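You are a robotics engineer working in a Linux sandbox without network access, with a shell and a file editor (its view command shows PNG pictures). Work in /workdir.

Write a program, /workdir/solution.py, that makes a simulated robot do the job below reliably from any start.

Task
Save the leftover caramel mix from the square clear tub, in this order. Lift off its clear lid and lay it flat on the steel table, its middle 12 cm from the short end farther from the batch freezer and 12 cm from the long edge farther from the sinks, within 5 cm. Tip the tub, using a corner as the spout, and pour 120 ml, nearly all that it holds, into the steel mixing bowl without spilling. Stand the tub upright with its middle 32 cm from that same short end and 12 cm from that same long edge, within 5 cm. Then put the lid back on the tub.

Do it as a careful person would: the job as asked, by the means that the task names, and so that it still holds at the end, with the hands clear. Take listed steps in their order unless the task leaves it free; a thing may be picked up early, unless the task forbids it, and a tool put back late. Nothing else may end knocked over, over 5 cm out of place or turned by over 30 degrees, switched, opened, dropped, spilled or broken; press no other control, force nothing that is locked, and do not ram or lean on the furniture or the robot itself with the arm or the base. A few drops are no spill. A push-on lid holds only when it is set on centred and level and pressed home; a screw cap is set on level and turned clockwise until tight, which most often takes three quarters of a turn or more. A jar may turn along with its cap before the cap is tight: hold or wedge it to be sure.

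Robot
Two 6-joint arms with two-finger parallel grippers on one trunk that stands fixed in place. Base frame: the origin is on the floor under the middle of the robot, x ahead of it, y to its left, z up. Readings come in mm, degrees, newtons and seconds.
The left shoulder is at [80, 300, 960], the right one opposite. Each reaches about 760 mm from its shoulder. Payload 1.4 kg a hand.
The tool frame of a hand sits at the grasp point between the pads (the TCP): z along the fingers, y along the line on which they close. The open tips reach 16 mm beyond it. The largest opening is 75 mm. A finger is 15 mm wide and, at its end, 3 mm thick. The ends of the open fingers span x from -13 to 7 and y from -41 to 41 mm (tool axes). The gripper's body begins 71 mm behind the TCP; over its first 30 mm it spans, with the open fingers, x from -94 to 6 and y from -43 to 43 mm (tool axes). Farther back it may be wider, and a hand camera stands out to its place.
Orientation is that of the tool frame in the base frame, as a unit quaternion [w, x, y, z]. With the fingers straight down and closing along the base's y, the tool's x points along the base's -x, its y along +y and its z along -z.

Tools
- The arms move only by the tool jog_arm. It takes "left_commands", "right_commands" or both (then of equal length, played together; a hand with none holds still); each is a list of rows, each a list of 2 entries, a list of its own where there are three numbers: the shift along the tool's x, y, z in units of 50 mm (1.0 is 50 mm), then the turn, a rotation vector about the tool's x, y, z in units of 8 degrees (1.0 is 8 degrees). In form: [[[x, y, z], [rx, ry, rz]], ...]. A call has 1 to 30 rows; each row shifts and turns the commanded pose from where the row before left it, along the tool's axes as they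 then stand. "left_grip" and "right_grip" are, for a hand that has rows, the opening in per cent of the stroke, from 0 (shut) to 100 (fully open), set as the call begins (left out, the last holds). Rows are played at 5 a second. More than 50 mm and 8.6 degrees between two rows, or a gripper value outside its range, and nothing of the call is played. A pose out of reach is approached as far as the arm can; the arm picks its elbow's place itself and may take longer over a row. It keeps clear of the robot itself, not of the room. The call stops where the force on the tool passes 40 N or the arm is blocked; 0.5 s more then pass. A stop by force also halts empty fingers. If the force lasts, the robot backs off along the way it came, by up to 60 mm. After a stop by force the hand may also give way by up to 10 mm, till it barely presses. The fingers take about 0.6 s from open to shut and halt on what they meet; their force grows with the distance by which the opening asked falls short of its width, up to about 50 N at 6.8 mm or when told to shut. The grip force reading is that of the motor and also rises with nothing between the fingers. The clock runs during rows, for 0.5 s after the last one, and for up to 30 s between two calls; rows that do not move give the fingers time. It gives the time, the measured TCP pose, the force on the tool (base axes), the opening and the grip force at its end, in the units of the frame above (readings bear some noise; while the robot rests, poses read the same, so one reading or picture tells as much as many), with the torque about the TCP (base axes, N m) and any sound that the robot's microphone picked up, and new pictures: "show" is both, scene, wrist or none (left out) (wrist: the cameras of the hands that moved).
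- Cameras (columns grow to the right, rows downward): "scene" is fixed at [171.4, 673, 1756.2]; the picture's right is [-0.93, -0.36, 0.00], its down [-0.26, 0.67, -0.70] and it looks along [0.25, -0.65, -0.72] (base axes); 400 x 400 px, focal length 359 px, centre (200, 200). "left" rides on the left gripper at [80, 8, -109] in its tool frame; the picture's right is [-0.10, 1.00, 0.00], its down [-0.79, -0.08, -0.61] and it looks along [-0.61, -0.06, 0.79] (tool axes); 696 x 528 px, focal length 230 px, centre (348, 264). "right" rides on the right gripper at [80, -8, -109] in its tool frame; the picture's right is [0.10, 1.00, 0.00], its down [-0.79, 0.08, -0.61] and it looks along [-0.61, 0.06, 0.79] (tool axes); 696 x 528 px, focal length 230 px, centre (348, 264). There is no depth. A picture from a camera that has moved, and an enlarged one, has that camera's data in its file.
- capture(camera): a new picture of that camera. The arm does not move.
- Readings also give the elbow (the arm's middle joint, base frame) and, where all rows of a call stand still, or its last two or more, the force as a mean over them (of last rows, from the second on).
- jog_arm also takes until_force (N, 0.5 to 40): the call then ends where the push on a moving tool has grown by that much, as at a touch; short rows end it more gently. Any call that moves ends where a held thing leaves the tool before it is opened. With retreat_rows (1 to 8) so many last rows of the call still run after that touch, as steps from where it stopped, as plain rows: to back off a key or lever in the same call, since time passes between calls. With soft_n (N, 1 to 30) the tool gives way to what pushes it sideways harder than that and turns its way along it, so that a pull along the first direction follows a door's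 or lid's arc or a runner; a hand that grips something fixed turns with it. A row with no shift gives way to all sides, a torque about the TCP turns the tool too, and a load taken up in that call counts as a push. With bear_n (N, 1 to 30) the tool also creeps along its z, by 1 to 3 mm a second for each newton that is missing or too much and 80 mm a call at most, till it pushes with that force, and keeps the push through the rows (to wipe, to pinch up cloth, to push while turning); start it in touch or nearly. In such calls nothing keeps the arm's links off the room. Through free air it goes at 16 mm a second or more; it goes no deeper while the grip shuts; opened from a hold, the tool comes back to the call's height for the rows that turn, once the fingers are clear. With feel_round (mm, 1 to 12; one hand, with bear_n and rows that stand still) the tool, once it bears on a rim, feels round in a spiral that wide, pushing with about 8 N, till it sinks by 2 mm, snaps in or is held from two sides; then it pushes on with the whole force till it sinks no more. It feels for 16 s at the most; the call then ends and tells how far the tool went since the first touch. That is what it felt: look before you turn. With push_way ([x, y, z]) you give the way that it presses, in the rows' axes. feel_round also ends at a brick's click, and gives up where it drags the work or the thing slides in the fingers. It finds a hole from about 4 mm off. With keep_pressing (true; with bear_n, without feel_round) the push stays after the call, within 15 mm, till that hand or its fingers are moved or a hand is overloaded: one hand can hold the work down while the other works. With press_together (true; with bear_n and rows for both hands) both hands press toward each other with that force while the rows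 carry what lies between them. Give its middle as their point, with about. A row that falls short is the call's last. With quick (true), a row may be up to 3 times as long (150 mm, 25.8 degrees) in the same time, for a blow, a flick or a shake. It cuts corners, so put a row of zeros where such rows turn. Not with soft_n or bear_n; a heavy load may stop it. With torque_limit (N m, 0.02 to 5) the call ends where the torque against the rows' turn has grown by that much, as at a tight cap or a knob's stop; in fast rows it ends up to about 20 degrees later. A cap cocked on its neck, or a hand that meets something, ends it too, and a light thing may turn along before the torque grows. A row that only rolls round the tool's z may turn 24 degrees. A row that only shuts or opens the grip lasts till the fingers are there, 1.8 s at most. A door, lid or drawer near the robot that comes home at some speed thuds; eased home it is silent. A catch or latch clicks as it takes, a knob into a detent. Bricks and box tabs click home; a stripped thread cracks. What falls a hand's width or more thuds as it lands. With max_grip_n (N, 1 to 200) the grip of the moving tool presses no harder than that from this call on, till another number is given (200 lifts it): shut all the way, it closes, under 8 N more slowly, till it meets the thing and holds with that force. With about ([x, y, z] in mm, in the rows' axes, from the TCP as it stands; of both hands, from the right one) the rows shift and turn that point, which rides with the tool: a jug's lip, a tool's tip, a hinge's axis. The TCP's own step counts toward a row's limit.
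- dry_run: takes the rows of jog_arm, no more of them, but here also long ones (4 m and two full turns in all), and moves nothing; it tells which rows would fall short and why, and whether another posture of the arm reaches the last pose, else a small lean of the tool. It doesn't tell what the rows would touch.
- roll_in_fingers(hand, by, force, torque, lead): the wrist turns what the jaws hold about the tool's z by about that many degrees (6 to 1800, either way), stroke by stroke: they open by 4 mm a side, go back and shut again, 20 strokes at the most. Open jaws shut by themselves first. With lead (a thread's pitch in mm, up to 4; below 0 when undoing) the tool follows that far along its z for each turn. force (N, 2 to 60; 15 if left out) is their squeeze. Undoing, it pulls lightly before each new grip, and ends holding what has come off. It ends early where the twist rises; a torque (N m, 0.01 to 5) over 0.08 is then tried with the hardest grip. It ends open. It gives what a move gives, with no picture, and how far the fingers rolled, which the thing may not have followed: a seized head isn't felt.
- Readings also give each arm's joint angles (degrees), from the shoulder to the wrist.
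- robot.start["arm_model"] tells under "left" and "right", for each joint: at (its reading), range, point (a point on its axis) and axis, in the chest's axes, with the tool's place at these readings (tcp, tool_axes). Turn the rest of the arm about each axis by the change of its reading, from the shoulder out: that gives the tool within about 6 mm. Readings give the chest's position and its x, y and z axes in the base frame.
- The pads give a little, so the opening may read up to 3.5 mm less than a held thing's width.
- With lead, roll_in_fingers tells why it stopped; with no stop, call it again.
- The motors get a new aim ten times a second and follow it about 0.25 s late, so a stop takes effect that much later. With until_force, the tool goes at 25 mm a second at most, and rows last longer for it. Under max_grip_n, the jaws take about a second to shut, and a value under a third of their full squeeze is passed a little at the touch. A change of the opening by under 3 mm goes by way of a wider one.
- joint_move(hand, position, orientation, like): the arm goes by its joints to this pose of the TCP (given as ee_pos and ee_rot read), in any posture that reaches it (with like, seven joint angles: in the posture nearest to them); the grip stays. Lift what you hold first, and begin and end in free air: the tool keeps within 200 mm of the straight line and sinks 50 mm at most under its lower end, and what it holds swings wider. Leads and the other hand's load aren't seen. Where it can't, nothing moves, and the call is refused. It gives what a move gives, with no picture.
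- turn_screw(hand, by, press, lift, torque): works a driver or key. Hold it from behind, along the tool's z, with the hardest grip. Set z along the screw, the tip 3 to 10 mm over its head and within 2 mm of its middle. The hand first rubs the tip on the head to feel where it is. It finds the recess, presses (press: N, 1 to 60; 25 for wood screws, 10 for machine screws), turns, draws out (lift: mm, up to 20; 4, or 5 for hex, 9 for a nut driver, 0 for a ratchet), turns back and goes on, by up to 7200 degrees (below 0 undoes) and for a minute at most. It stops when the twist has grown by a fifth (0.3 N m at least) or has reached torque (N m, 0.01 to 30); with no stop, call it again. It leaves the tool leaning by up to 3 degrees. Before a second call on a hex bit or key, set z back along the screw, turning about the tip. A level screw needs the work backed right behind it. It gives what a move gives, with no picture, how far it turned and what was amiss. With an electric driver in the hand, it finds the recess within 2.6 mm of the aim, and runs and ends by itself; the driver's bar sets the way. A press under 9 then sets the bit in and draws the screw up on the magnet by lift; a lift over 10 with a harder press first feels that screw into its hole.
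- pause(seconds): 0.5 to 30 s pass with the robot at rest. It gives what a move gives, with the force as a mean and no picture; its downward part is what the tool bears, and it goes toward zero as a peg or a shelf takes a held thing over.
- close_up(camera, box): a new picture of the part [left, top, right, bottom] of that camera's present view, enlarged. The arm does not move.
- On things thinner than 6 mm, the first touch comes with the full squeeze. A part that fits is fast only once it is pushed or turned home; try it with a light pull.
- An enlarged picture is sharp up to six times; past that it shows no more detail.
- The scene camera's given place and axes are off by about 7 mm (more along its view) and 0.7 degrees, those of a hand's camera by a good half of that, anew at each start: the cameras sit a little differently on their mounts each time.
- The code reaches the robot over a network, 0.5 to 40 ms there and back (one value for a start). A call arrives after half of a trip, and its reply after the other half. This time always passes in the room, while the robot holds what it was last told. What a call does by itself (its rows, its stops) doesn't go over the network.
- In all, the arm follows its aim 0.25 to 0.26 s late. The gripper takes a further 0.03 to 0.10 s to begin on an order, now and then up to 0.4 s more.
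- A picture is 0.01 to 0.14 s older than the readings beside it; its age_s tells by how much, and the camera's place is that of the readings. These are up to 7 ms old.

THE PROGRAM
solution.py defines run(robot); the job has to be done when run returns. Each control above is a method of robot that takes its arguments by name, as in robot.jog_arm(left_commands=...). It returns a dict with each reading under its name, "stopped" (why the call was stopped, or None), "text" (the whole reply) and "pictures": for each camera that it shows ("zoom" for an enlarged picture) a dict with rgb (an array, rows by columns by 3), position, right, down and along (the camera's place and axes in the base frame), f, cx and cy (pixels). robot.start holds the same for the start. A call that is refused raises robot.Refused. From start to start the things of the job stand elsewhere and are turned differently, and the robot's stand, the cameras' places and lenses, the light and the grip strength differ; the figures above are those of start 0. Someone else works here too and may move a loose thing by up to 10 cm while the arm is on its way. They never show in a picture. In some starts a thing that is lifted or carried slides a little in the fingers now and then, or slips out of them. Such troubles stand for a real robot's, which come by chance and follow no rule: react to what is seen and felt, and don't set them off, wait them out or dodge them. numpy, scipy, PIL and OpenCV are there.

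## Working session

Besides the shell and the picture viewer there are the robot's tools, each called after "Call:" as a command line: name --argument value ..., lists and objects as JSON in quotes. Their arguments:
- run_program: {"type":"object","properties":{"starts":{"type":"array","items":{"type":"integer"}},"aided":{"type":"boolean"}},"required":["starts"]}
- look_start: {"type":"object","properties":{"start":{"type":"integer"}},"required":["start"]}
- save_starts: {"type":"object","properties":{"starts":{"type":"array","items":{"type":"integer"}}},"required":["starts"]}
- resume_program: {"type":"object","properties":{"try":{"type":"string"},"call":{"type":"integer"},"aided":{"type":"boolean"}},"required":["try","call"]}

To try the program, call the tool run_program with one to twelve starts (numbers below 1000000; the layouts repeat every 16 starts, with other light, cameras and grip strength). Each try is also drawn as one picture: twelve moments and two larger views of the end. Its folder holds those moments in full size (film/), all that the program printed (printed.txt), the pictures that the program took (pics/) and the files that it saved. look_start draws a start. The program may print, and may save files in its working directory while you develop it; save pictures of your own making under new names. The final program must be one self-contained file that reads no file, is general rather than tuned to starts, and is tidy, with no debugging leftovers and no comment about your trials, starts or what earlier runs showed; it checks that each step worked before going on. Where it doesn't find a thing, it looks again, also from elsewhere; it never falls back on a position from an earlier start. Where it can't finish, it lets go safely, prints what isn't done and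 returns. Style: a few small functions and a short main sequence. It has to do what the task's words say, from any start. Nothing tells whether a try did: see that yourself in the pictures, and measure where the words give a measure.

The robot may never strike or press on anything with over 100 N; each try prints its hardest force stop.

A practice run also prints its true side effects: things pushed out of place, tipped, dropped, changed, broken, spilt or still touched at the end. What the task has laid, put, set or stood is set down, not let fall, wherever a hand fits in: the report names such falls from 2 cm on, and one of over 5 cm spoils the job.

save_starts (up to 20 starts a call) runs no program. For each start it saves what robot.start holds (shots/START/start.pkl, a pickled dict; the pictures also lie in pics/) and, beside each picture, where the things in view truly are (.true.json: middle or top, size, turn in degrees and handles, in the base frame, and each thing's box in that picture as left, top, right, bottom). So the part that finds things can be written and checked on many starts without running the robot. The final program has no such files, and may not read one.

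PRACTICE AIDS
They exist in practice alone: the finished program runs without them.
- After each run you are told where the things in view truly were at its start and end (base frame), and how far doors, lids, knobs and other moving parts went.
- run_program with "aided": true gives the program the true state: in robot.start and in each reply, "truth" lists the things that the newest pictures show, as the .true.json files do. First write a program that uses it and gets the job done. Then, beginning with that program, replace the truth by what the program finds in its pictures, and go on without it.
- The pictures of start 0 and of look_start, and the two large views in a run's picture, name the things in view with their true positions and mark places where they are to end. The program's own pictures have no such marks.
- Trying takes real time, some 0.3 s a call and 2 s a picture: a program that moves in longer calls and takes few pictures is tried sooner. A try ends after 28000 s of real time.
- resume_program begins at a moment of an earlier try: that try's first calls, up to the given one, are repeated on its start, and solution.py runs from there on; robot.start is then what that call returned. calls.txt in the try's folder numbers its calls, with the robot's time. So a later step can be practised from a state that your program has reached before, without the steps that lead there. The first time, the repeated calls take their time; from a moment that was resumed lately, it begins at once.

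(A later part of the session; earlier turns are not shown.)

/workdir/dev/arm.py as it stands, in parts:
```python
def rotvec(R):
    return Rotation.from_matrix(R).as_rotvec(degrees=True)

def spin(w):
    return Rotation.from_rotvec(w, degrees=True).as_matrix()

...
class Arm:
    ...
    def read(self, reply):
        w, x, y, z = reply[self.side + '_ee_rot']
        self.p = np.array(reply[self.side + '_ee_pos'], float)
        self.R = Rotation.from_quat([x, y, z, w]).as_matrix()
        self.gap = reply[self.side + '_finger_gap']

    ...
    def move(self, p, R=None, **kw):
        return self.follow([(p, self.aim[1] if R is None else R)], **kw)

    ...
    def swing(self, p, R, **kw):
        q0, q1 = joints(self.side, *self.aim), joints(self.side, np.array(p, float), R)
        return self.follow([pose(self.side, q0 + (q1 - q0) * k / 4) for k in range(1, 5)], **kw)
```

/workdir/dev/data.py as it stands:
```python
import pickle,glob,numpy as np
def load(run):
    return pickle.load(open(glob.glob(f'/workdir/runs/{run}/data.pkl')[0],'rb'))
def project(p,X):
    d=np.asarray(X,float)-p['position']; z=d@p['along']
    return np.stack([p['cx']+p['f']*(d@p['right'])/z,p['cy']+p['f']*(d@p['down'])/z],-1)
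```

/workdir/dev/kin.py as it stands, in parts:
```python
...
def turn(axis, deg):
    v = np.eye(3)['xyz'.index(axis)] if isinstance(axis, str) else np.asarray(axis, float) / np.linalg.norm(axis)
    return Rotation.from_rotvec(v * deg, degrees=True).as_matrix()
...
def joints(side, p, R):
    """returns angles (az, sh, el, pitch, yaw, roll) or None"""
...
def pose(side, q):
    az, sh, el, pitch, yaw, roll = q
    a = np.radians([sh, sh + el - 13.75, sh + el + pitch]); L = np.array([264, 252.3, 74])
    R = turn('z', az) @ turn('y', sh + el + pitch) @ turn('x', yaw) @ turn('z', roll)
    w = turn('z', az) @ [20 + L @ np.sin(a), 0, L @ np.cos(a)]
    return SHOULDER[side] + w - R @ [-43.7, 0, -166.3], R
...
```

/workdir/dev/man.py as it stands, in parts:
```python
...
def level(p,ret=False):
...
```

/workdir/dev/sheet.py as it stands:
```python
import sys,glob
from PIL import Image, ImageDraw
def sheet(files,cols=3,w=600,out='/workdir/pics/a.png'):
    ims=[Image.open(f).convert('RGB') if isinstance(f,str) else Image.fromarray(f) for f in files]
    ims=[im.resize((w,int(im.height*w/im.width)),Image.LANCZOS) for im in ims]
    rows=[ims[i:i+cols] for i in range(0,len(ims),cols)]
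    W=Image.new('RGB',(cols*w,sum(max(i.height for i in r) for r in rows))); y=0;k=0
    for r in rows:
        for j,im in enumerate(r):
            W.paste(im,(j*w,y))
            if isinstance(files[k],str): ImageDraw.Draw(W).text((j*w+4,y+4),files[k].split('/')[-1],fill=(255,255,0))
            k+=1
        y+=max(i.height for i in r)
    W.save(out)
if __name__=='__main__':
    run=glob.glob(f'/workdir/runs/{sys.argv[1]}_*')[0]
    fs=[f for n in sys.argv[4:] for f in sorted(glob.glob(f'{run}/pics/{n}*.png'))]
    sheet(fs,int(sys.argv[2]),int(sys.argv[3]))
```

```bash
cd /workdir/dev; cat > see.py <<'E'
def polyline(points, step=5.0):
    """Cuts a polyline into equal pieces: an array of [start, end] pairs."""
    points = np.array(points, float)
    run = np.r_[0, np.cumsum(np.linalg.norm(np.diff(points, axis=0), axis=1))]
    at = np.linspace(0, run[-1], int(run[-1] / step) + 1)
    cut = np.stack([np.interp(at, run, c) for c in points.T], 1)
    return np.stack([cut[:-1], cut[1:]], 1)


def outline(a, b, r, z):
    """A level rectangle with half sides a and b and corner radius r."""
    t = np.radians(np.arange(1, 362, 2))
    return polyline(np.c_[np.sign(np.cos(t)) * (a - r) + r * np.cos(t),
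                          np.sign(np.sin(t)) * (b - r) + r * np.sin(t), z + 0 * t])


HANDLE = np.concatenate([polyline([[-32, v, 17], [32, v, 17]], 2.5) for v in (-10, 10)])
LID = np.concatenate([outline(88, 81, 35, 4), outline(71, 64, 19, 4), HANDLE])
RIM = np.concatenate([outline(88, 81, 35, 99), outline(73.5, 66.5, 20, 99)])
CARAMEL = outline(66.5, 59.5, 17, 13)
FOOT = outline(69, 62, 19, 13)
BOWL = outline(129, 129, 129, 123)


def edge_field(layers, sigma):
    """Per pixel, the edge's direction as a doubled angle; faint edges count nearly as much as strong ones."""
    smooth = cv2.GaussianBlur(layers, (0, 0), sigma)
    g = cv2.Sobel(smooth, -1, 0, 1) - 1j * cv2.Sobel(smooth, -1, 1, 0)
    power = (np.abs(g) ** 2).sum(2)
    noise = np.nanpercentile(power, 30) + 1e-3
    return np.nan_to_num((g * g).sum(2) / (power + NOISE * noise)).astype(np.complex64)

NOISE = 12

def blur(field, sigma):
    return cv2.GaussianBlur(field.real, (0, 0), sigma) + 1j * cv2.GaussianBlur(field.imag, (0, 0), sigma)


class View:
    """A picture with its camera."""

    def __init__(self, picture):
        self.rgb = picture['rgb']
        self.position = np.array(picture['position'], float)
        self.axes = np.array([picture[k] for k in ('right', 'down', 'along')], float).T
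        self.f, self.centre = picture['f'], picture['cx'] - 0.5 + 1j * (picture['cy'] - 0.5)
        self.layers = self.rgb.astype(np.float32) @ np.float32([[0.33, 0.15], [0.34, 0], [0.33, -0.15]])

    def project(self, points):
        d = (points - self.position) @ self.axes
        return self.centre + self.f * (d[..., 0] + 1j * d[..., 1]) / np.maximum(d[..., 2], 1)

    def from_above(self, xs, ys, z):
        """The picture laid onto the level plane z; rows run along y."""
        u = self.project(np.stack([*np.meshgrid(xs, ys), np.full((len(ys), len(xs)), z)], -1)).astype(np.complex64)
        scale = self.f / np.linalg.norm([xs.mean(), ys.mean(), z] - self.position) * (xs[1] - xs[0])
        return cv2.remap(cv2.GaussianBlur(self.layers, (0, 0), max(0.3, scale / 2)), u.real.copy(), u.imag.copy(),
                         cv2.INTER_CUBIC, borderValue=(np.nan, np.nan))

    def search(self, model, near, reach, yaws):
        """The likeliest upright places of a model around a point."""
        n, pad = int(reach / 2), 70
        grid = np.arange(-2 * (n + pad), 2 * (n + pad) + 1.0)
        mid, way = model.mean(1), (model[:, 1] - model[:, 0]) @ [1, 1j, 0]
        fields = {z: blur(edge_field(self.from_above(near[0] + grid, near[1] + grid, near[2] + z), 1.0), 2.0)[::2, ::2]
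                  for z in set(mid[:, 2])}
        votes = np.zeros((len(yaws), 2 * n + 1, 2 * n + 1), np.float32)
        for vote, yaw in zip(votes, yaws):
            spin_ = np.exp(1j * np.radians(yaw))
            for c, w, z in zip(mid @ [1, 1j, 0] * spin_ / 2, way * spin_, mid[:, 2]):
                i, j = pad + round(c.imag), pad + round(c.real)
                vote += (fields[z][i:i + 2 * n + 1, j:j + 2 * n + 1] * np.complex64(w.conjugate() / w)).real
        peaks = np.argwhere(votes == maximum_filter(votes, (3, 5, 5)))
        best = peaks[np.argsort(-votes[tuple(peaks.T)])[:4]]
        return [(near + [2 * (j - n), 2 * (i - n), 0], turn('z', yaws[k])) for k, i, j in best]

    def match(self, model, p, R, field):
        """How well the picture's edges run along the model's, from 0 to 1."""
        u = self.project(p + model @ R.T)
        mid, way = u.mean(1), u[:, 1] - u[:, 0]
        return (map_coordinates(field, [mid.imag, mid.real], order=1) * way.conj() / way).real

    def fit(self, model, guesses):
        """Refines the guessed places in all six freedoms and returns the best with its match."""
        field = edge_field(self.layers, 1.2)
        per_mm = self.f / np.linalg.norm(guesses[0][0] - self.position)
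        fields = [blur(field, s * per_mm) for s in (2.0, 0.7)]
        pivot, found = model.mean((0, 1)), []
        for p, R in guesses:
            def place(x):
                turned = spin(x[3:] * [0.5, 0.5, 0.5]) @ R
                return p + x[:3] + (R - turned) @ pivot, turned
            x = np.zeros(6)
            for f in fields:
                x = minimize(lambda x: (x / [1e3, 1e3, 12, 5, 5, 1e3]) @ (x / [1e3, 1e3, 12, 5, 5, 1e3]) - 100 * self.match(model, *place(x), f).mean(), x,
                             method='L-BFGS-B', options=dict(eps=0.05, maxiter=30, ftol=1e-4)).x
            found.append((self.match(model, *place(x), fields[-1]).mean(), *place(x)))
        return sorted(found, key=lambda f: -f[0])
E
cat > dv.py <<'E'
import numpy as np, cv2, time
from scipy.optimize import minimize
from scipy.ndimage import maximum_filter, map_coordinates
exec(open('/workdir/dev/kin.py').read()); exec(open('/workdir/dev/arm.py').read()); exec(open('/workdir/dev/see.py').read())
from data import load
from sheet import sheet
import man
def draw(v,model,p,R,col=(0,255,0),im=None):
    im=v.rgb.copy() if im is None else im
    for u in v.project(p+model.mean(1)@R.T):
        if abs(u)<5000: cv2.circle(im,(int(round(u.real*8)),int(round(u.imag*8))),7,col,-1,cv2.LINE_AA,3)
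    return im
def yaw_of(R): return np.degrees(np.arctan2(R[1,0],R[0,0]))
E
cat > t4.py <<'E'
from dv import *
import sys
CASES={'lid0view_hz':('lidded','clear tub'),'lid0view_h':('lidded','clear tub'),'lid0near_h':('lidded','clear tub'),'lid0over_h':('lidded','clear tub'),'tub1view_hz':('full','clear tub'),'tub1near_h':('full','clear tub'),'tub1over_h':('full','clear tub'),'tub2viewR_hz':('empty','clear tub'),'tub2viewL_hz':('empty','clear tub'),'tub2viewL_h':('empty','clear tub'),'lid2view_hz':('lid','pan lid'),'lid2view_h':('lid','pan lid'),'lid2near_h':('lid','pan lid'),'endview_hz':('closed','clear tub'),'bowlview_h':('bowl','steel mixing bowl'),'pour40_h':('bowl','steel mixing bowl')}
M=dict(lidded=np.r_[LID+[0,0,97],CARAMEL],full=np.r_[RIM,CARAMEL],empty=np.r_[RIM,FOOT],lid=LID,closed=np.r_[LID+[0,0,97],FOOT],bowl=BOWL)
ims=[]
for run in sys.argv[1:]:
    D={d['tag']:d for d in load(run)}; W={}
    def az(side,d): return joints(side,*d['arms'][side][:2])[0]
    for side,tags in (('left',['parkL_h','lid0view_h']),('right',['parkR_h','bowlview_h'])):
        W[side]=np.mean([turn('z',-az(side,D[t]))@man.level(D[t]['pic'])[0] for t in tags if t in D],0)
    for tag,(m,name) in CASES.items():
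        if tag not in D: continue
        d=D[tag]; v=View(d['pic']); side=min(d['arms'],key=lambda s:np.linalg.norm(d['arms'][s][0]-v.position))
        dR=spin(turn('z',az(side,d))@W[side]); P=d['arms'][side][0]; v.position=P+dR@(v.position-P); v.axes=dR@v.axes
        t=d['truth'][name]; c=np.array([*t['centre'][:2],890.]); t0=time.time()
        g=v.search(M[m],c+[20,-30,0],100,np.arange(0,180,4) if m!='bowl' else [0]); t1=time.time()
        f=v.fit(M[m],g); s,p,R=f[0]
        print(f'{run} {tag:13s}',np.round([x[0] for x in f],2).tolist(),'coarse',g[0][0]-c,'err',p-c,'yaw',round((yaw_of(R)-t['yaw']+90)%180-90,1),'tilt',rotvec(R@turn('z',-yaw_of(R)))[:2],round(t1-t0,1),round(time.time()-t1,1))
        ims.append(draw(v,M[m],p,R))
sheet(ims[:16],4,500)
E
python t4.py 009_start0 009_start5 009_start1 009_start8
```

```text
009_start0 lid0view_hz   [0.62, 0.61, 0.42, 0.41] coarse [10.  0.  0.] err [7.5 1.8 3.6] yaw 0.2 tilt [-0.2 -0.3] 0.4 0.3
009_start0 lid0view_h    [0.6, 0.59, 0.48, 0.45] coarse [10.  0.  0.] err [7.5 2.9 4.7] yaw 0.2 tilt [-0.3 -0.7] 0.4 0.2
009_start0 lid0near_h    [0.49, 0.48, 0.42, 0.38] coarse [8. 2. 0.] err [5.5 3.  4.9] yaw 0.7 tilt [-0.  -1.2] 0.5 0.4
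009_start0 lid0over_h    [0.32, 0.3, 0.27, 0.27] coarse [8. 0. 0.] err [ 9.2 -1.   0.8] yaw 89.2 tilt [-0.4 -1.5] 0.4 0.3
009_start0 tub1view_hz   [0.61, 0.58, 0.41, 0.4] coarse [ -2. -12.   0.] err [ 3.3 -7.3 -5.2] yaw -1.4 tilt [ 1.5 -1. ] 0.3 0.2
009_start0 tub1near_h    [0.38, 0.37, 0.36, 0.35] coarse [110.   0.   0.] err [109.9  -7.1   3.6] yaw -57.3 tilt [ 1.4 -1.8] 0.3 0.2
009_start0 tub1over_h    [0.4, 0.39, 0.36, 0.33] coarse [100. -20.   0.] err [120.9 -12.8 -15.9] yaw 37.4 tilt [-0.8  0.3] 0.3 0.3
009_start0 tub2viewR_hz  [0.43, 0.34, 0.34, 0.29] coarse [  2. -16.   0.] err [  4.5 -12.9  -2.1] yaw -0.5 tilt [1.6 0.3] 0.4 0.3
009_start0 tub2viewL_hz  [0.45, 0.37, 0.33, 0.26] coarse [10.  2.  0.] err [8.5 3.3 3.3] yaw -0.5 tilt [-0.5  0. ] 0.3 0.3
009_start0 tub2viewL_h   [0.46, 0.4, 0.35, 0.26] coarse [8. 2. 0.] err [6.6 2.2 2.1] yaw -0.9 tilt [-0.6 -0.1] 0.4 0.4
009_start0 lid2view_hz   [0.67, 0.67, 0.49, 0.47] coarse [6. 6. 0.] err [4.  5.9 1.9] yaw -0.5 tilt [-0.1  0.8] 0.3 0.3
009_start0 lid2view_h    [0.83, 0.83, 0.58, 0.52] coarse [6. 6. 0.] err [4.1 5.7 1.2] yaw -0.6 tilt [-0.1  0.6] 0.3 0.2
009_start0 lid2near_h    [0.52, 0.51, 0.36, 0.35] coarse [4. 6. 0.] err [2.3 4.9 2.6] yaw -0.8 tilt [-0.5 -0.3] 0.3 0.5
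009_start0 endview_hz    [0.45, 0.4, 0.36, 0.33] coarse [14.  4.  0.] err [11.   4.9  3.2] yaw 0.5 tilt [-0.5 -1.2] 0.4 0.3
009_start0 bowlview_h    [0.89, 0.42, 0.36, 0.31] coarse [-10.  -6.   0.] err [-2.6 -5.8 -4.8] yaw 89.8 tilt [-0.1 -0.4] 0.0 0.2
009_start0 pour40_h      [0.51, 0.5, 0.4, 0.26] coarse [-6. 14.  0.] err [-2.6 -2.4 -2.8] yaw -89.6 tilt [-1.2 -1.3] 0.0 0.1
009_start5 lid0view_hz   [0.52, 0.51, 0.37, 0.35] coarse [6. 0. 0.] err [10.3 -2.9 -4.2] yaw -0.7 tilt [ 0.1 -1.1] 0.4 0.3
009_start5 lid0view_h    [0.55, 0.54, 0.43, 0.36] coarse [4. 0. 0.] err [ 9.5 -2.5 -2.9] yaw -1.6 tilt [-0.6 -0.1] 0.4 0.2
009_start5 lid0near_h    [0.52, 0.52, 0.4, 0.37] coarse [10.  2.  0.] err [14.3  2.7 -2.3] yaw -0.7 tilt [-0.  -1.1] 0.4 0.4
009_start5 lid0over_h    [0.37, 0.25, 0.24, 0.18] coarse [120. -96.   0.] err [123.6 -96.6 -18. ] yaw -22.8 tilt [4.7 5.8] 0.5 0.4
009_start5 tub1view_hz   [0.56, 0.54, 0.45, 0.36] coarse [6. 4. 0.] err [ 7.4  5.6 -1.3] yaw -0.7 tilt [ 1.3 -0.5] 0.3 0.4
009_start5 tub1near_h    [0.45, 0.43, 0.42, 0.38] coarse [8. 4. 0.] err [0.7 2.4 4.3] yaw -0.8 tilt [0.4 0.7] 0.4 0.3
009_start5 tub1over_h    [0.43, 0.38, 0.35, 0.31] coarse [ 120. -118.    0.] err [ 124.6 -125.1    4.3] yaw 7.8 tilt [-3.9 -2. ] 0.3 0.3
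009_start5 tub2viewR_hz  [0.47, 0.43, 0.38, 0.37] coarse [6. 0. 0.] err [ 5.7  1.  -0. ] yaw -1.0 tilt [ 0.7 -0.5] 0.8 0.6
009_start5 tub2viewL_hz  [0.46, 0.32, 0.28, 0.22] coarse [0. 0. 0.] err [ 7.  -1.8 -4.9] yaw 0.0 tilt [ 0.7 -0.7] 0.4 0.2
009_start5 tub2viewL_h   [0.45, 0.33, 0.3, 0.27] coarse [0. 0. 0.] err [ 6.5 -2.5 -5.8] yaw 0.3 tilt [0.3 0. ] 0.3 0.2
009_start5 lid2view_hz   [0.72, 0.72, 0.51, 0.48] coarse [4. 2. 0.] err [ 9.   2.  -6.1] yaw 0.2 tilt [-0.  -0.3] 0.3 0.3
009_start5 lid2view_h    [0.83, 0.83, 0.66, 0.52] coarse [4. 2. 0.] err [ 8.5  1.8 -6.8] yaw 0.1 tilt [-0.3  0.8] 0.3 0.3
009_start5 lid2near_h    [0.48, 0.48, 0.38, 0.3] coarse [2. 4. 0.] err [10.   1.2 -3.9] yaw -1.1 tilt [-0.3 -0.2] 0.3 0.3
009_start5 endview_hz    [0.43, 0.32, 0.3, 0.26] coarse [4. 2. 0.] err [ 8.6 -1.  -3.9] yaw -0.1 tilt [-0.1 -1. ] 0.4 0.2
009_start5 bowlview_h    [0.81, 0.32, 0.31, 0.25] coarse [4. 0. 0.] err [ 3.4 -1.8 -0. ] yaw 7.1 tilt [-0.5  0.2] 0.0 0.1
009_start5 pour40_h      [0.59, 0.24, 0.23, 0.22] coarse [8. 6. 0.] err [ 8.2  5.4 -4.5] yaw 5.4 tilt [1.2 1.2] 0.0 0.2
009_start1 lid0view_hz   [0.67, 0.66, 0.58, 0.44] coarse [ 8. -6.  0.] err [ 2.2 -3.5  6. ] yaw -1.1 tilt [-0.4 -0.3] 0.4 0.3
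009_start1 lid0view_h    [0.64, 0.63, 0.47, 0.43] coarse [ 8. -6.  0.] err [ 1.9 -2.6  7.1] yaw -0.3 tilt [-0.4 -0.3] 0.4 0.2
009_start1 lid0near_h    [0.46, 0.46, 0.45, 0.37] coarse [16. -2.  0.] err [ 4.8 -2.6  6.8] yaw -0.0 tilt [-1.7 -0.1] 0.4 0.4
009_start1 lid0over_h    [0.46, 0.46, 0.31, 0.26] coarse [18.  0.  0.] err [2.1 0.9 5.8] yaw 0.2 tilt [-0.4  0.8] 0.4 0.2
009_start1 tub1view_hz   [0.59, 0.58, 0.38, 0.35] coarse [-10.  -6.   0.] err [-1.7 -0.1 -6.6] yaw 0.6 tilt [ 1.1 -0.3] 0.3 0.2
009_start1 tub1near_h    [0.37, 0.37, 0.33, 0.32] coarse [ 82. -46.   0.] err [ 90.1 -40.1  -6.8] yaw 24.9 tilt [0.8 1.8] 0.3 0.2
009_start1 tub1over_h    [0.47, 0.45, 0.45, 0.29] coarse [120.   0.   0.] err [128.8   9.7  -7.3] yaw -1.0 tilt [-1.3  1.4] 0.4 0.2
009_start1 bowlview_h    [0.86, 0.63, 0.46, 0.28] coarse [-6.  4.  0.] err [-2.9  3.4 -1.3] yaw 82.9 tilt [-0.9 -0.5] 0.0 0.1
009_start8 lid0view_hz   [0.49, 0.37, 0.37, 0.3] coarse [-4. 10.  0.] err [ 6.7  1.9 -7.5] yaw -0.7 tilt [-0.8 -0.8] 0.4 0.3
009_start8 lid0view_h    [0.59, 0.45, 0.44, 0.43] coarse [-6.  8.  0.] err [ 6.9  1.7 -7.4] yaw -0.7 tilt [-0.6 -0.9] 0.4 0.4
009_start8 lid0near_h    [0.45, 0.38, 0.33, 0.31] coarse [ -24. -114.    0.] err [ 25.5 -63.1  -5.6] yaw 20.0 tilt [5.6 0.1] 0.4 0.4
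009_start8 lid0over_h    [0.47, 0.41, 0.39, 0.32] coarse [112. -82.   0.] err [   6.6 -130.2   -6.8] yaw -2.5 tilt [ 1.1 -0.5] 0.4 0.4
009_start8 tub1view_hz   [0.64, 0.47, 0.44, 0.39] coarse [10. 14.  0.] err [ 6.2 11.5  3.5] yaw 0.4 tilt [ 1.  -0.5] 0.3 0.3
009_start8 tub1near_h    [0.45, 0.41, 0.37, 0.37] coarse [26. 70.  0.] err [39.  97.9 -4.6] yaw -77.6 tilt [0.1 1. ] 0.3 0.3
009_start8 tub1over_h    [0.43, 0.43, 0.42, 0.41] coarse [28. 44.  0.] err [42.1 58.5 -3.9] yaw -85.3 tilt [0.2 0.8] 0.3 0.5
009_start8 bowlview_h    [0.84, 0.84, 0.84, 0.77] coarse [16.  8.  0.] err [22.3  8.8 -0.1] yaw 86.4 tilt [ 0.3 -1.9] 0.0 0.2<string>:31: RuntimeWarning: invalid value encountered in divide
```

View /workdir/pics/a.png

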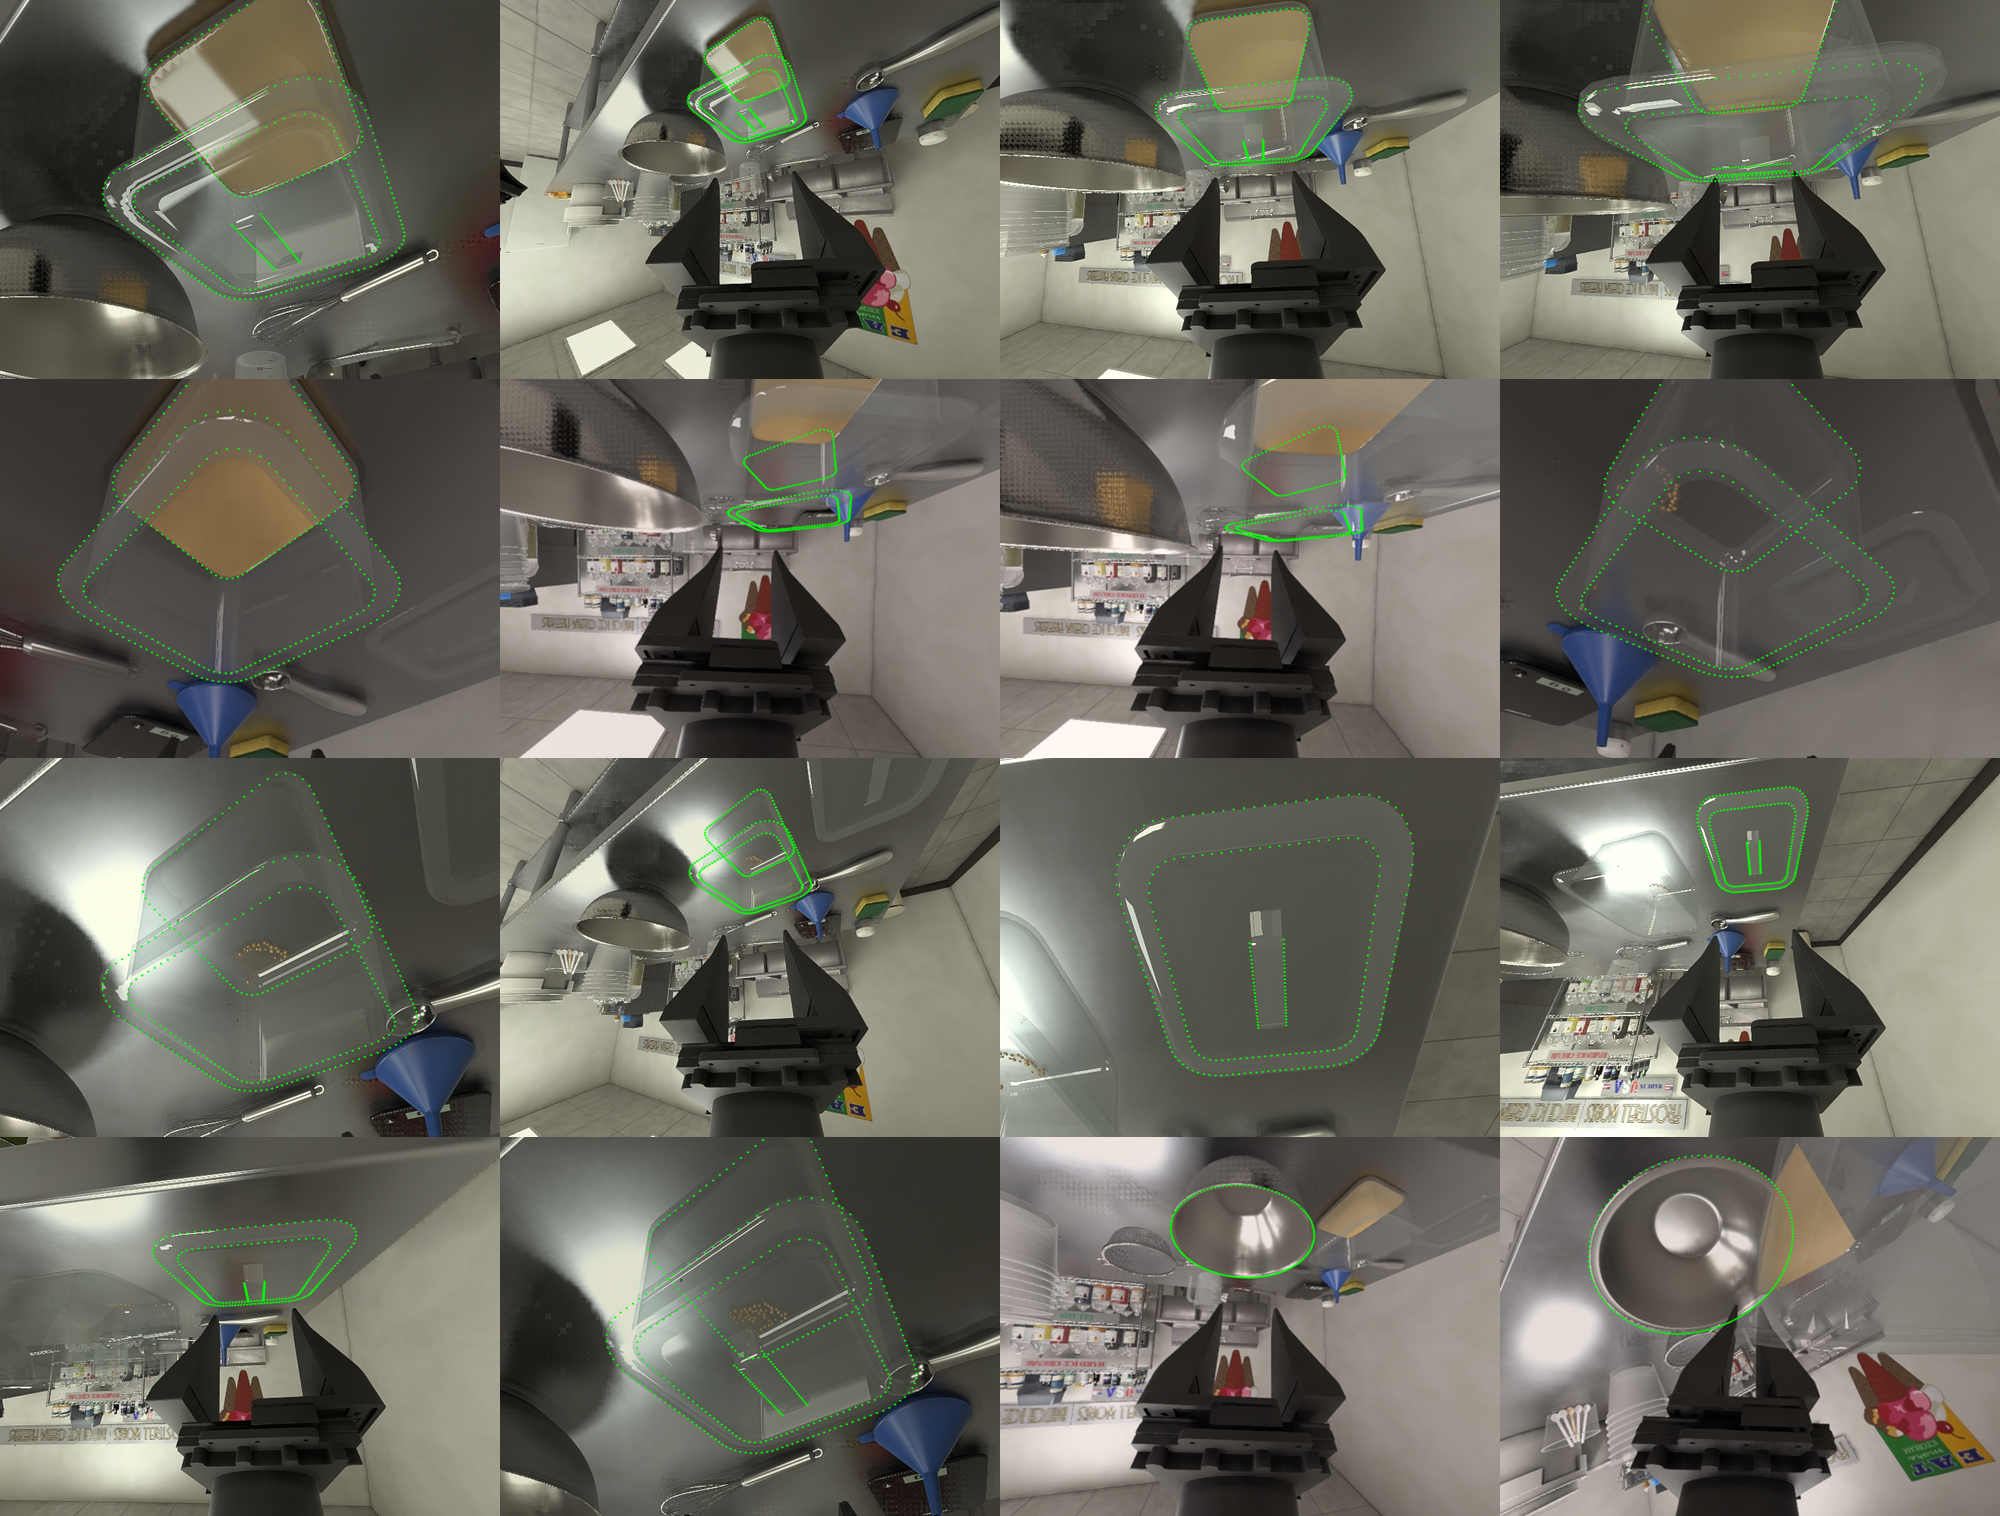

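```bash
cd /workdir/dev; python -c "
from dv import *
for q in ([-30,-15,80,80,0,0],[0,-15,80,80,0,0],[0,-25,85,78,0,0],[0,-30,100,70,0,0],[0,-35,90,80,0,0],[0,-20,70,80,0,0],[10,-35,125,65,0,0]):
    p,R=pose('left',q); c=p+R@[80,8,-109]; dn=sum(q[1:4])-90
    print(q,p,c,'down',dn,'nearest table x',c[0]+(c[2]-890)/np.tan(np.radians(dn+12)))
"
cat > sv.py <<'E'
import pickle
def run(robot):
    L,A=Arm(robot,'left'),Arm(robot,'right'); D=[]
    for a,s in ((L,1),(A,-1)):
        a.move([a.p[0]-15,a.p[1],max(a.p[2],970)]); a.swing(*pose(a.side,[10*s,-35,125,65,0,0]))
    for tag,a,q in (('A',L,[5,-30,90,80,0,0]),('B',L,[-35,-15,75,78,0,0]),('C',L,[-15,-40,115,65,0,0])):
        a.swing(*pose(a.side,q)); r=robot.capture(camera=a.side); D.append(dict(tag=tag,pic=r['pictures'][a.side],truth=r['truth'],arm=(a.p,a.R)))
    pickle.dump(D,open('data.pkl','wb'))
E
cat kin.py arm.py sv.py > ../solution.py
```

```text
[-30, -15, 80, 80, 0, 0] [ 276.9  174.8 1151. ] [ 170.   245.7 1194.4] down 55 nearest table x 299.2353209829562
[0, -15, 80, 80, 0, 0] [ 310.5  300.  1151. ] [ 182.4  308.  1194.4] down 55 nearest table x 311.6362372222716
[0, -25, 85, 78, 0, 0] [ 279.   300.  1165.9] [ 146.6  308.  1193.4] down 48 nearest table x 321.7719690183413
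[0, -30, 100, 70, 0, 0] [ 278.8  300.  1116.6] [ 147.4  308.  1148.7] down 50 nearest table x 284.97484525423437
[0, -35, 90, 80, 0, 0] [ 233.9  300.  1165.1] [ 100.3  308.  1185.6] down 45 nearest table x 292.2891574800475
[0, -20, 70, 80, 0, 0] [ 294.9  300.  1223.6] [ 160.   308.  1232.4] down 40 nearest table x 427.46504598500417
[10, -35, 125, 65, 0, 0] [ 232.9  330.5 1000. ] [ 114.8  317.8 1064.9] down 65 nearest table x 155.15938151540027
```

Call:
run_program --starts '[0,1,2,3,4,6,7,8,9,13,14,15]' --aided true

```text
start 0: the program ran to its end; ended at 13 s after 10 calls; force stops 0; side effects: none; picture: runs/016_start0/film.png
truly, at the start (base frame, mm): pan lid middle [514.0, 12.0, 996.0], turned -8.0 degrees; prep table front edge top [504.0, -135.0, 890.0], turned -90.0 degrees; clear tub middle [514.0, 12.0, 940.0], turned -9.0 degrees; steel mixing bowl middle [530.0, -240.0, 952.0], turned -90.0 degrees; ice cream scoop middle [675.0, 260.0, 903.0], turned -86.0 degrees
truly, at the end (base frame, mm): pan lid middle [514.0, 12.0, 996.0], turned -8.0 degrees; prep table front edge top [504.0, -135.0, 890.0], turned -90.0 degrees; clear tub middle [514.0, 12.0, 940.0], turned -9.0 degrees; steel mixing bowl middle [530.0, -240.0, 952.0], turned -90.0 degrees

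start 1: the program ran to its end; ended at 13 s after 10 calls; force stops 0; side effects: none; picture: runs/016_start1/film.png
truly, at the start (base frame, mm): pan lid middle [594.0, 71.0, 996.0], turned -178.0 degrees; prep table front edge top [654.0, -85.0, 890.0], turned -90.0 degrees; clear tub middle [594.0, 71.0, 940.0], turned -178.0 degrees; steel mixing bowl middle [639.0, -260.0, 952.0], turned -83.0 degrees; ice cream scoop middle [825.0, 310.0, 903.0], turned -86.0 degrees
truly, at the end (base frame, mm): pan lid middle [594.0, 71.0, 996.0], turned -178.0 degrees; prep table front edge top [654.0, -85.0, 890.0], turned -90.0 degrees; clear tub middle [594.0, 71.0, 940.0], turned -178.0 degrees; steel mixing bowl middle [639.0, -260.0, 952.0], turned -83.0 degrees

start 2: the program ran to its end; ended at 13 s after 10 calls; force stops 0; side effects: none; picture: runs/016_start2/film.png
truly, at the start (base frame, mm): pan lid middle [509.0, -10.0, 996.0], turned -178.0 degrees; prep table front edge top [504.0, -135.0, 890.0], turned -90.0 degrees; clear tub middle [509.0, -10.0, 940.0], turned -178.0 degrees; steel mixing bowl middle [530.0, -240.0, 952.0], turned -90.0 degrees; ice cream scoop middle [675.0, 260.0, 903.0], turned -86.0 degrees
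truly, at the end (base frame, mm): pan lid middle [509.0, -10.0, 996.0], turned -178.0 degrees; prep table front edge top [504.0, -135.0, 890.0], turned -90.0 degrees; clear tub middle [509.0, -10.0, 940.0], turned -178.0 degrees; steel mixing bowl middle [530.0, -240.0, 952.0], turned -90.0 degrees

start 3: the program ran to its end; ended at 12 s after 10 calls; force stops 0; side effects: none; picture: runs/016_start3/film.png
truly, at the start (base frame, mm): pan lid middle [560.0, 54.0, 996.0], turned 175.0 degrees; prep table front edge top [454.0, -135.0, 890.0], turned -90.0 degrees; clear tub middle [560.0, 54.0, 940.0], turned 175.0 degrees; steel mixing bowl middle [440.0, -279.0, 952.0], turned -89.0 degrees; ice cream scoop middle [625.0, 260.0, 903.0], turned -86.0 degrees
truly, at the end (base frame, mm): pan lid middle [560.0, 54.0, 996.0], turned 175.0 degrees; prep table front edge top [454.0, -135.0, 890.0], turned -90.0 degrees; clear tub middle [560.0, 54.0, 940.0], turned 175.0 degrees; steel mixing bowl middle [440.0, -279.0, 952.0], turned -89.0 degrees; ice cream scoop middle [625.0, 260.0, 903.0], turned -86.0 degrees

start 4: the program ran to its end; ended at 13 s after 10 calls; force stops 0; side effects: none; picture: runs/016_start4/film.png
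truly, at the start (base frame, mm): pan lid middle [589.0, -56.0, 996.0], turned -10.0 degrees; prep table front edge top [604.0, -135.0, 890.0], turned -90.0 degrees; clear tub middle [589.0, -56.0, 940.0], turned -10.0 degrees; steel mixing bowl middle [586.0, -355.0, 952.0], turned 5.0 degrees; ice cream scoop middle [775.0, 260.0, 903.0], turned -86.0 degrees
truly, at the end (base frame, mm): pan lid middle [589.0, -56.0, 996.0], turned -10.0 degrees; prep table front edge top [604.0, -135.0, 890.0], turned -90.0 degrees; clear tub middle [589.0, -56.0, 940.0], turned -10.0 degrees; steel mixing bowl middle [586.0, -355.0, 952.0], turned 5.0 degrees

start 6: the program ran to its end; ended at 12 s after 10 calls; force stops 0; side effects: none; picture: runs/016_start6/film.png
truly, at the start (base frame, mm): pan lid middle [430.0, -33.0, 996.0], turned 172.0 degrees; prep table front edge top [454.0, -185.0, 890.0], turned -90.0 degrees; clear tub middle [430.0, -33.0, 940.0], turned 172.0 degrees; steel mixing bowl middle [442.0, -298.0, 952.0], turned -91.0 degrees; ice cream scoop middle [625.0, 210.0, 903.0], turned -86.0 degrees
truly, at the end (base frame, mm): pan lid middle [430.0, -33.0, 996.0], turned 172.0 degrees; prep table front edge top [454.0, -185.0, 890.0], turned -90.0 degrees; clear tub middle [430.0, -33.0, 940.0], turned 172.0 degrees; steel mixing bowl middle [442.0, -298.0, 952.0], turned -91.0 degrees; ice cream scoop middle [625.0, 210.0, 903.0], turned -86.0 degrees

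start 7: the program ran to its end; ended at 12 s after 10 calls; force stops 0; side effects: none; picture: runs/016_start7/film.png
truly, at the start (base frame, mm): pan lid middle [452.0, 83.0, 996.0], turned 173.0 degrees; prep table front edge top [504.0, -85.0, 890.0], turned -90.0 degrees; clear tub middle [452.0, 83.0, 940.0], turned 173.0 degrees; steel mixing bowl middle [485.0, -267.0, 952.0], turned 95.0 degrees; ice cream scoop middle [675.0, 310.0, 903.0], turned -86.0 degrees
truly, at the end (base frame, mm): pan lid middle [452.0, 83.0, 996.0], turned 173.0 degrees; prep table front edge top [504.0, -85.0, 890.0], turned -90.0 degrees; clear tub middle [452.0, 83.0, 940.0], turned 173.0 degrees; steel mixing bowl middle [485.0, -267.0, 952.0], turned 95.0 degrees

start 8: the program ran to its end; ended at 13 s after 10 calls; force stops 0; side effects: none; picture: runs/016_start8/film.png
truly, at the start (base frame, mm): pan lid middle [614.0, 4.0, 996.0], turned 91.0 degrees; prep table front edge top [604.0, -135.0, 890.0], turned -90.0 degrees; clear tub middle [614.0, 4.0, 940.0], turned 91.0 degrees; steel mixing bowl middle [595.0, -320.0, 952.0], turned -87.0 degrees; ice cream scoop middle [775.0, 260.0, 903.0], turned -86.0 degrees
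truly, at the end (base frame, mm): pan lid middle [614.0, 4.0, 996.0], turned 91.0 degrees; prep table front edge top [604.0, -135.0, 890.0], turned -90.0 degrees; clear tub middle [614.0, 4.0, 940.0], turned 91.0 degrees; steel mixing bowl middle [595.0, -320.0, 952.0], turned -87.0 degrees

start 9: the program ran to its end; ended at 13 s after 10 calls; force stops 0; side effects: none; picture: runs/016_start9/film.png
truly, at the start (base frame, mm): pan lid middle [555.0, -7.0, 996.0], turned -174.0 degrees; prep table front edge top [504.0, -135.0, 890.0], turned -90.0 degrees; clear tub middle [555.0, -7.0, 940.0], turned -174.0 degrees; steel mixing bowl middle [495.0, -253.0, 952.0], turned 179.0 degrees; ice cream scoop middle [675.0, 260.0, 903.0], turned -86.0 degrees
truly, at the end (base frame, mm): pan lid middle [555.0, -7.0, 996.0], turned -174.0 degrees; prep table front edge top [504.0, -135.0, 890.0], turned -90.0 degrees; clear tub middle [555.0, -7.0, 940.0], turned -174.0 degrees; steel mixing bowl middle [495.0, -253.0, 952.0], turned 179.0 degrees

start 13: the program ran to its end; ended at 12 s after 10 calls; force stops 0; side effects: none; picture: runs/016_start13/film.png
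truly, at the start (base frame, mm): pan lid middle [515.0, 88.0, 996.0], turned 175.0 degrees; prep table front edge top [454.0, -85.0, 890.0], turned -90.0 degrees; clear tub middle [515.0, 88.0, 940.0], turned 175.0 degrees; steel mixing bowl middle [445.0, -277.0, 952.0], turned 178.0 degrees; ice cream scoop middle [625.0, 310.0, 903.0], turned -86.0 degrees
truly, at the end (base frame, mm): pan lid middle [515.0, 88.0, 996.0], turned 175.0 degrees; prep table front edge top [454.0, -85.0, 890.0], turned -90.0 degrees; clear tub middle [515.0, 88.0, 940.0], turned 175.0 degrees; steel mixing bowl middle [445.0, -277.0, 952.0], turned 178.0 degrees; ice cream scoop middle [625.0, 310.0, 903.0], turned -86.0 degrees

start 14: the program ran to its end; ended at 13 s after 10 calls; force stops 0; side effects: none; picture: runs/016_start14/film.png
truly, at the start (base frame, mm): pan lid middle [459.0, -5.0, 996.0], turned 175.0 degrees; prep table front edge top [504.0, -135.0, 890.0], turned -90.0 degrees; clear tub middle [459.0, -5.0, 940.0], turned 175.0 degrees; steel mixing bowl middle [530.0, -240.0, 952.0], turned -90.0 degrees; ice cream scoop middle [675.0, 260.0, 903.0], turned -86.0 degrees
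truly, at the end (base frame, mm): pan lid middle [459.0, -5.0, 996.0], turned 175.0 degrees; prep table front edge top [504.0, -135.0, 890.0], turned -90.0 degrees; clear tub middle [459.0, -5.0, 940.0], turned 175.0 degrees; steel mixing bowl middle [530.0, -240.0, 952.0], turned -90.0 degrees

start 15: the program ran to its end; ended at 13 s after 10 calls; force stops 0; side effects: none; picture: runs/016_start15/film.png
truly, at the start (base frame, mm): pan lid middle [617.0, 35.0, 996.0], turned -174.0 degrees; prep table front edge top [504.0, -135.0, 890.0], turned -90.0 degrees; clear tub middle [617.0, 35.0, 940.0], turned -174.0 degrees; steel mixing bowl middle [530.0, -240.0, 952.0], turned -90.0 degrees; ice cream scoop middle [675.0, 260.0, 903.0], turned -86.0 degrees
truly, at the end (base frame, mm): pan lid middle [617.0, 35.0, 996.0], turned -174.0 degrees; prep table front edge top [504.0, -135.0, 890.0], turned -90.0 degrees; clear tub middle [617.0, 35.0, 940.0], turned -174.0 degrees; steel mixing bowl middle [530.0, -240.0, 952.0], turned -90.0 degrees
```

```bash
cd /workdir/dev; python -c "
from dv import *
L=[]
for s in (0,1,6,13):
    L+=[d['pic']['rgb'] for d in load(f'016_start{s}')]
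sheet(L,3,600)"
```

```text
(no output)
```

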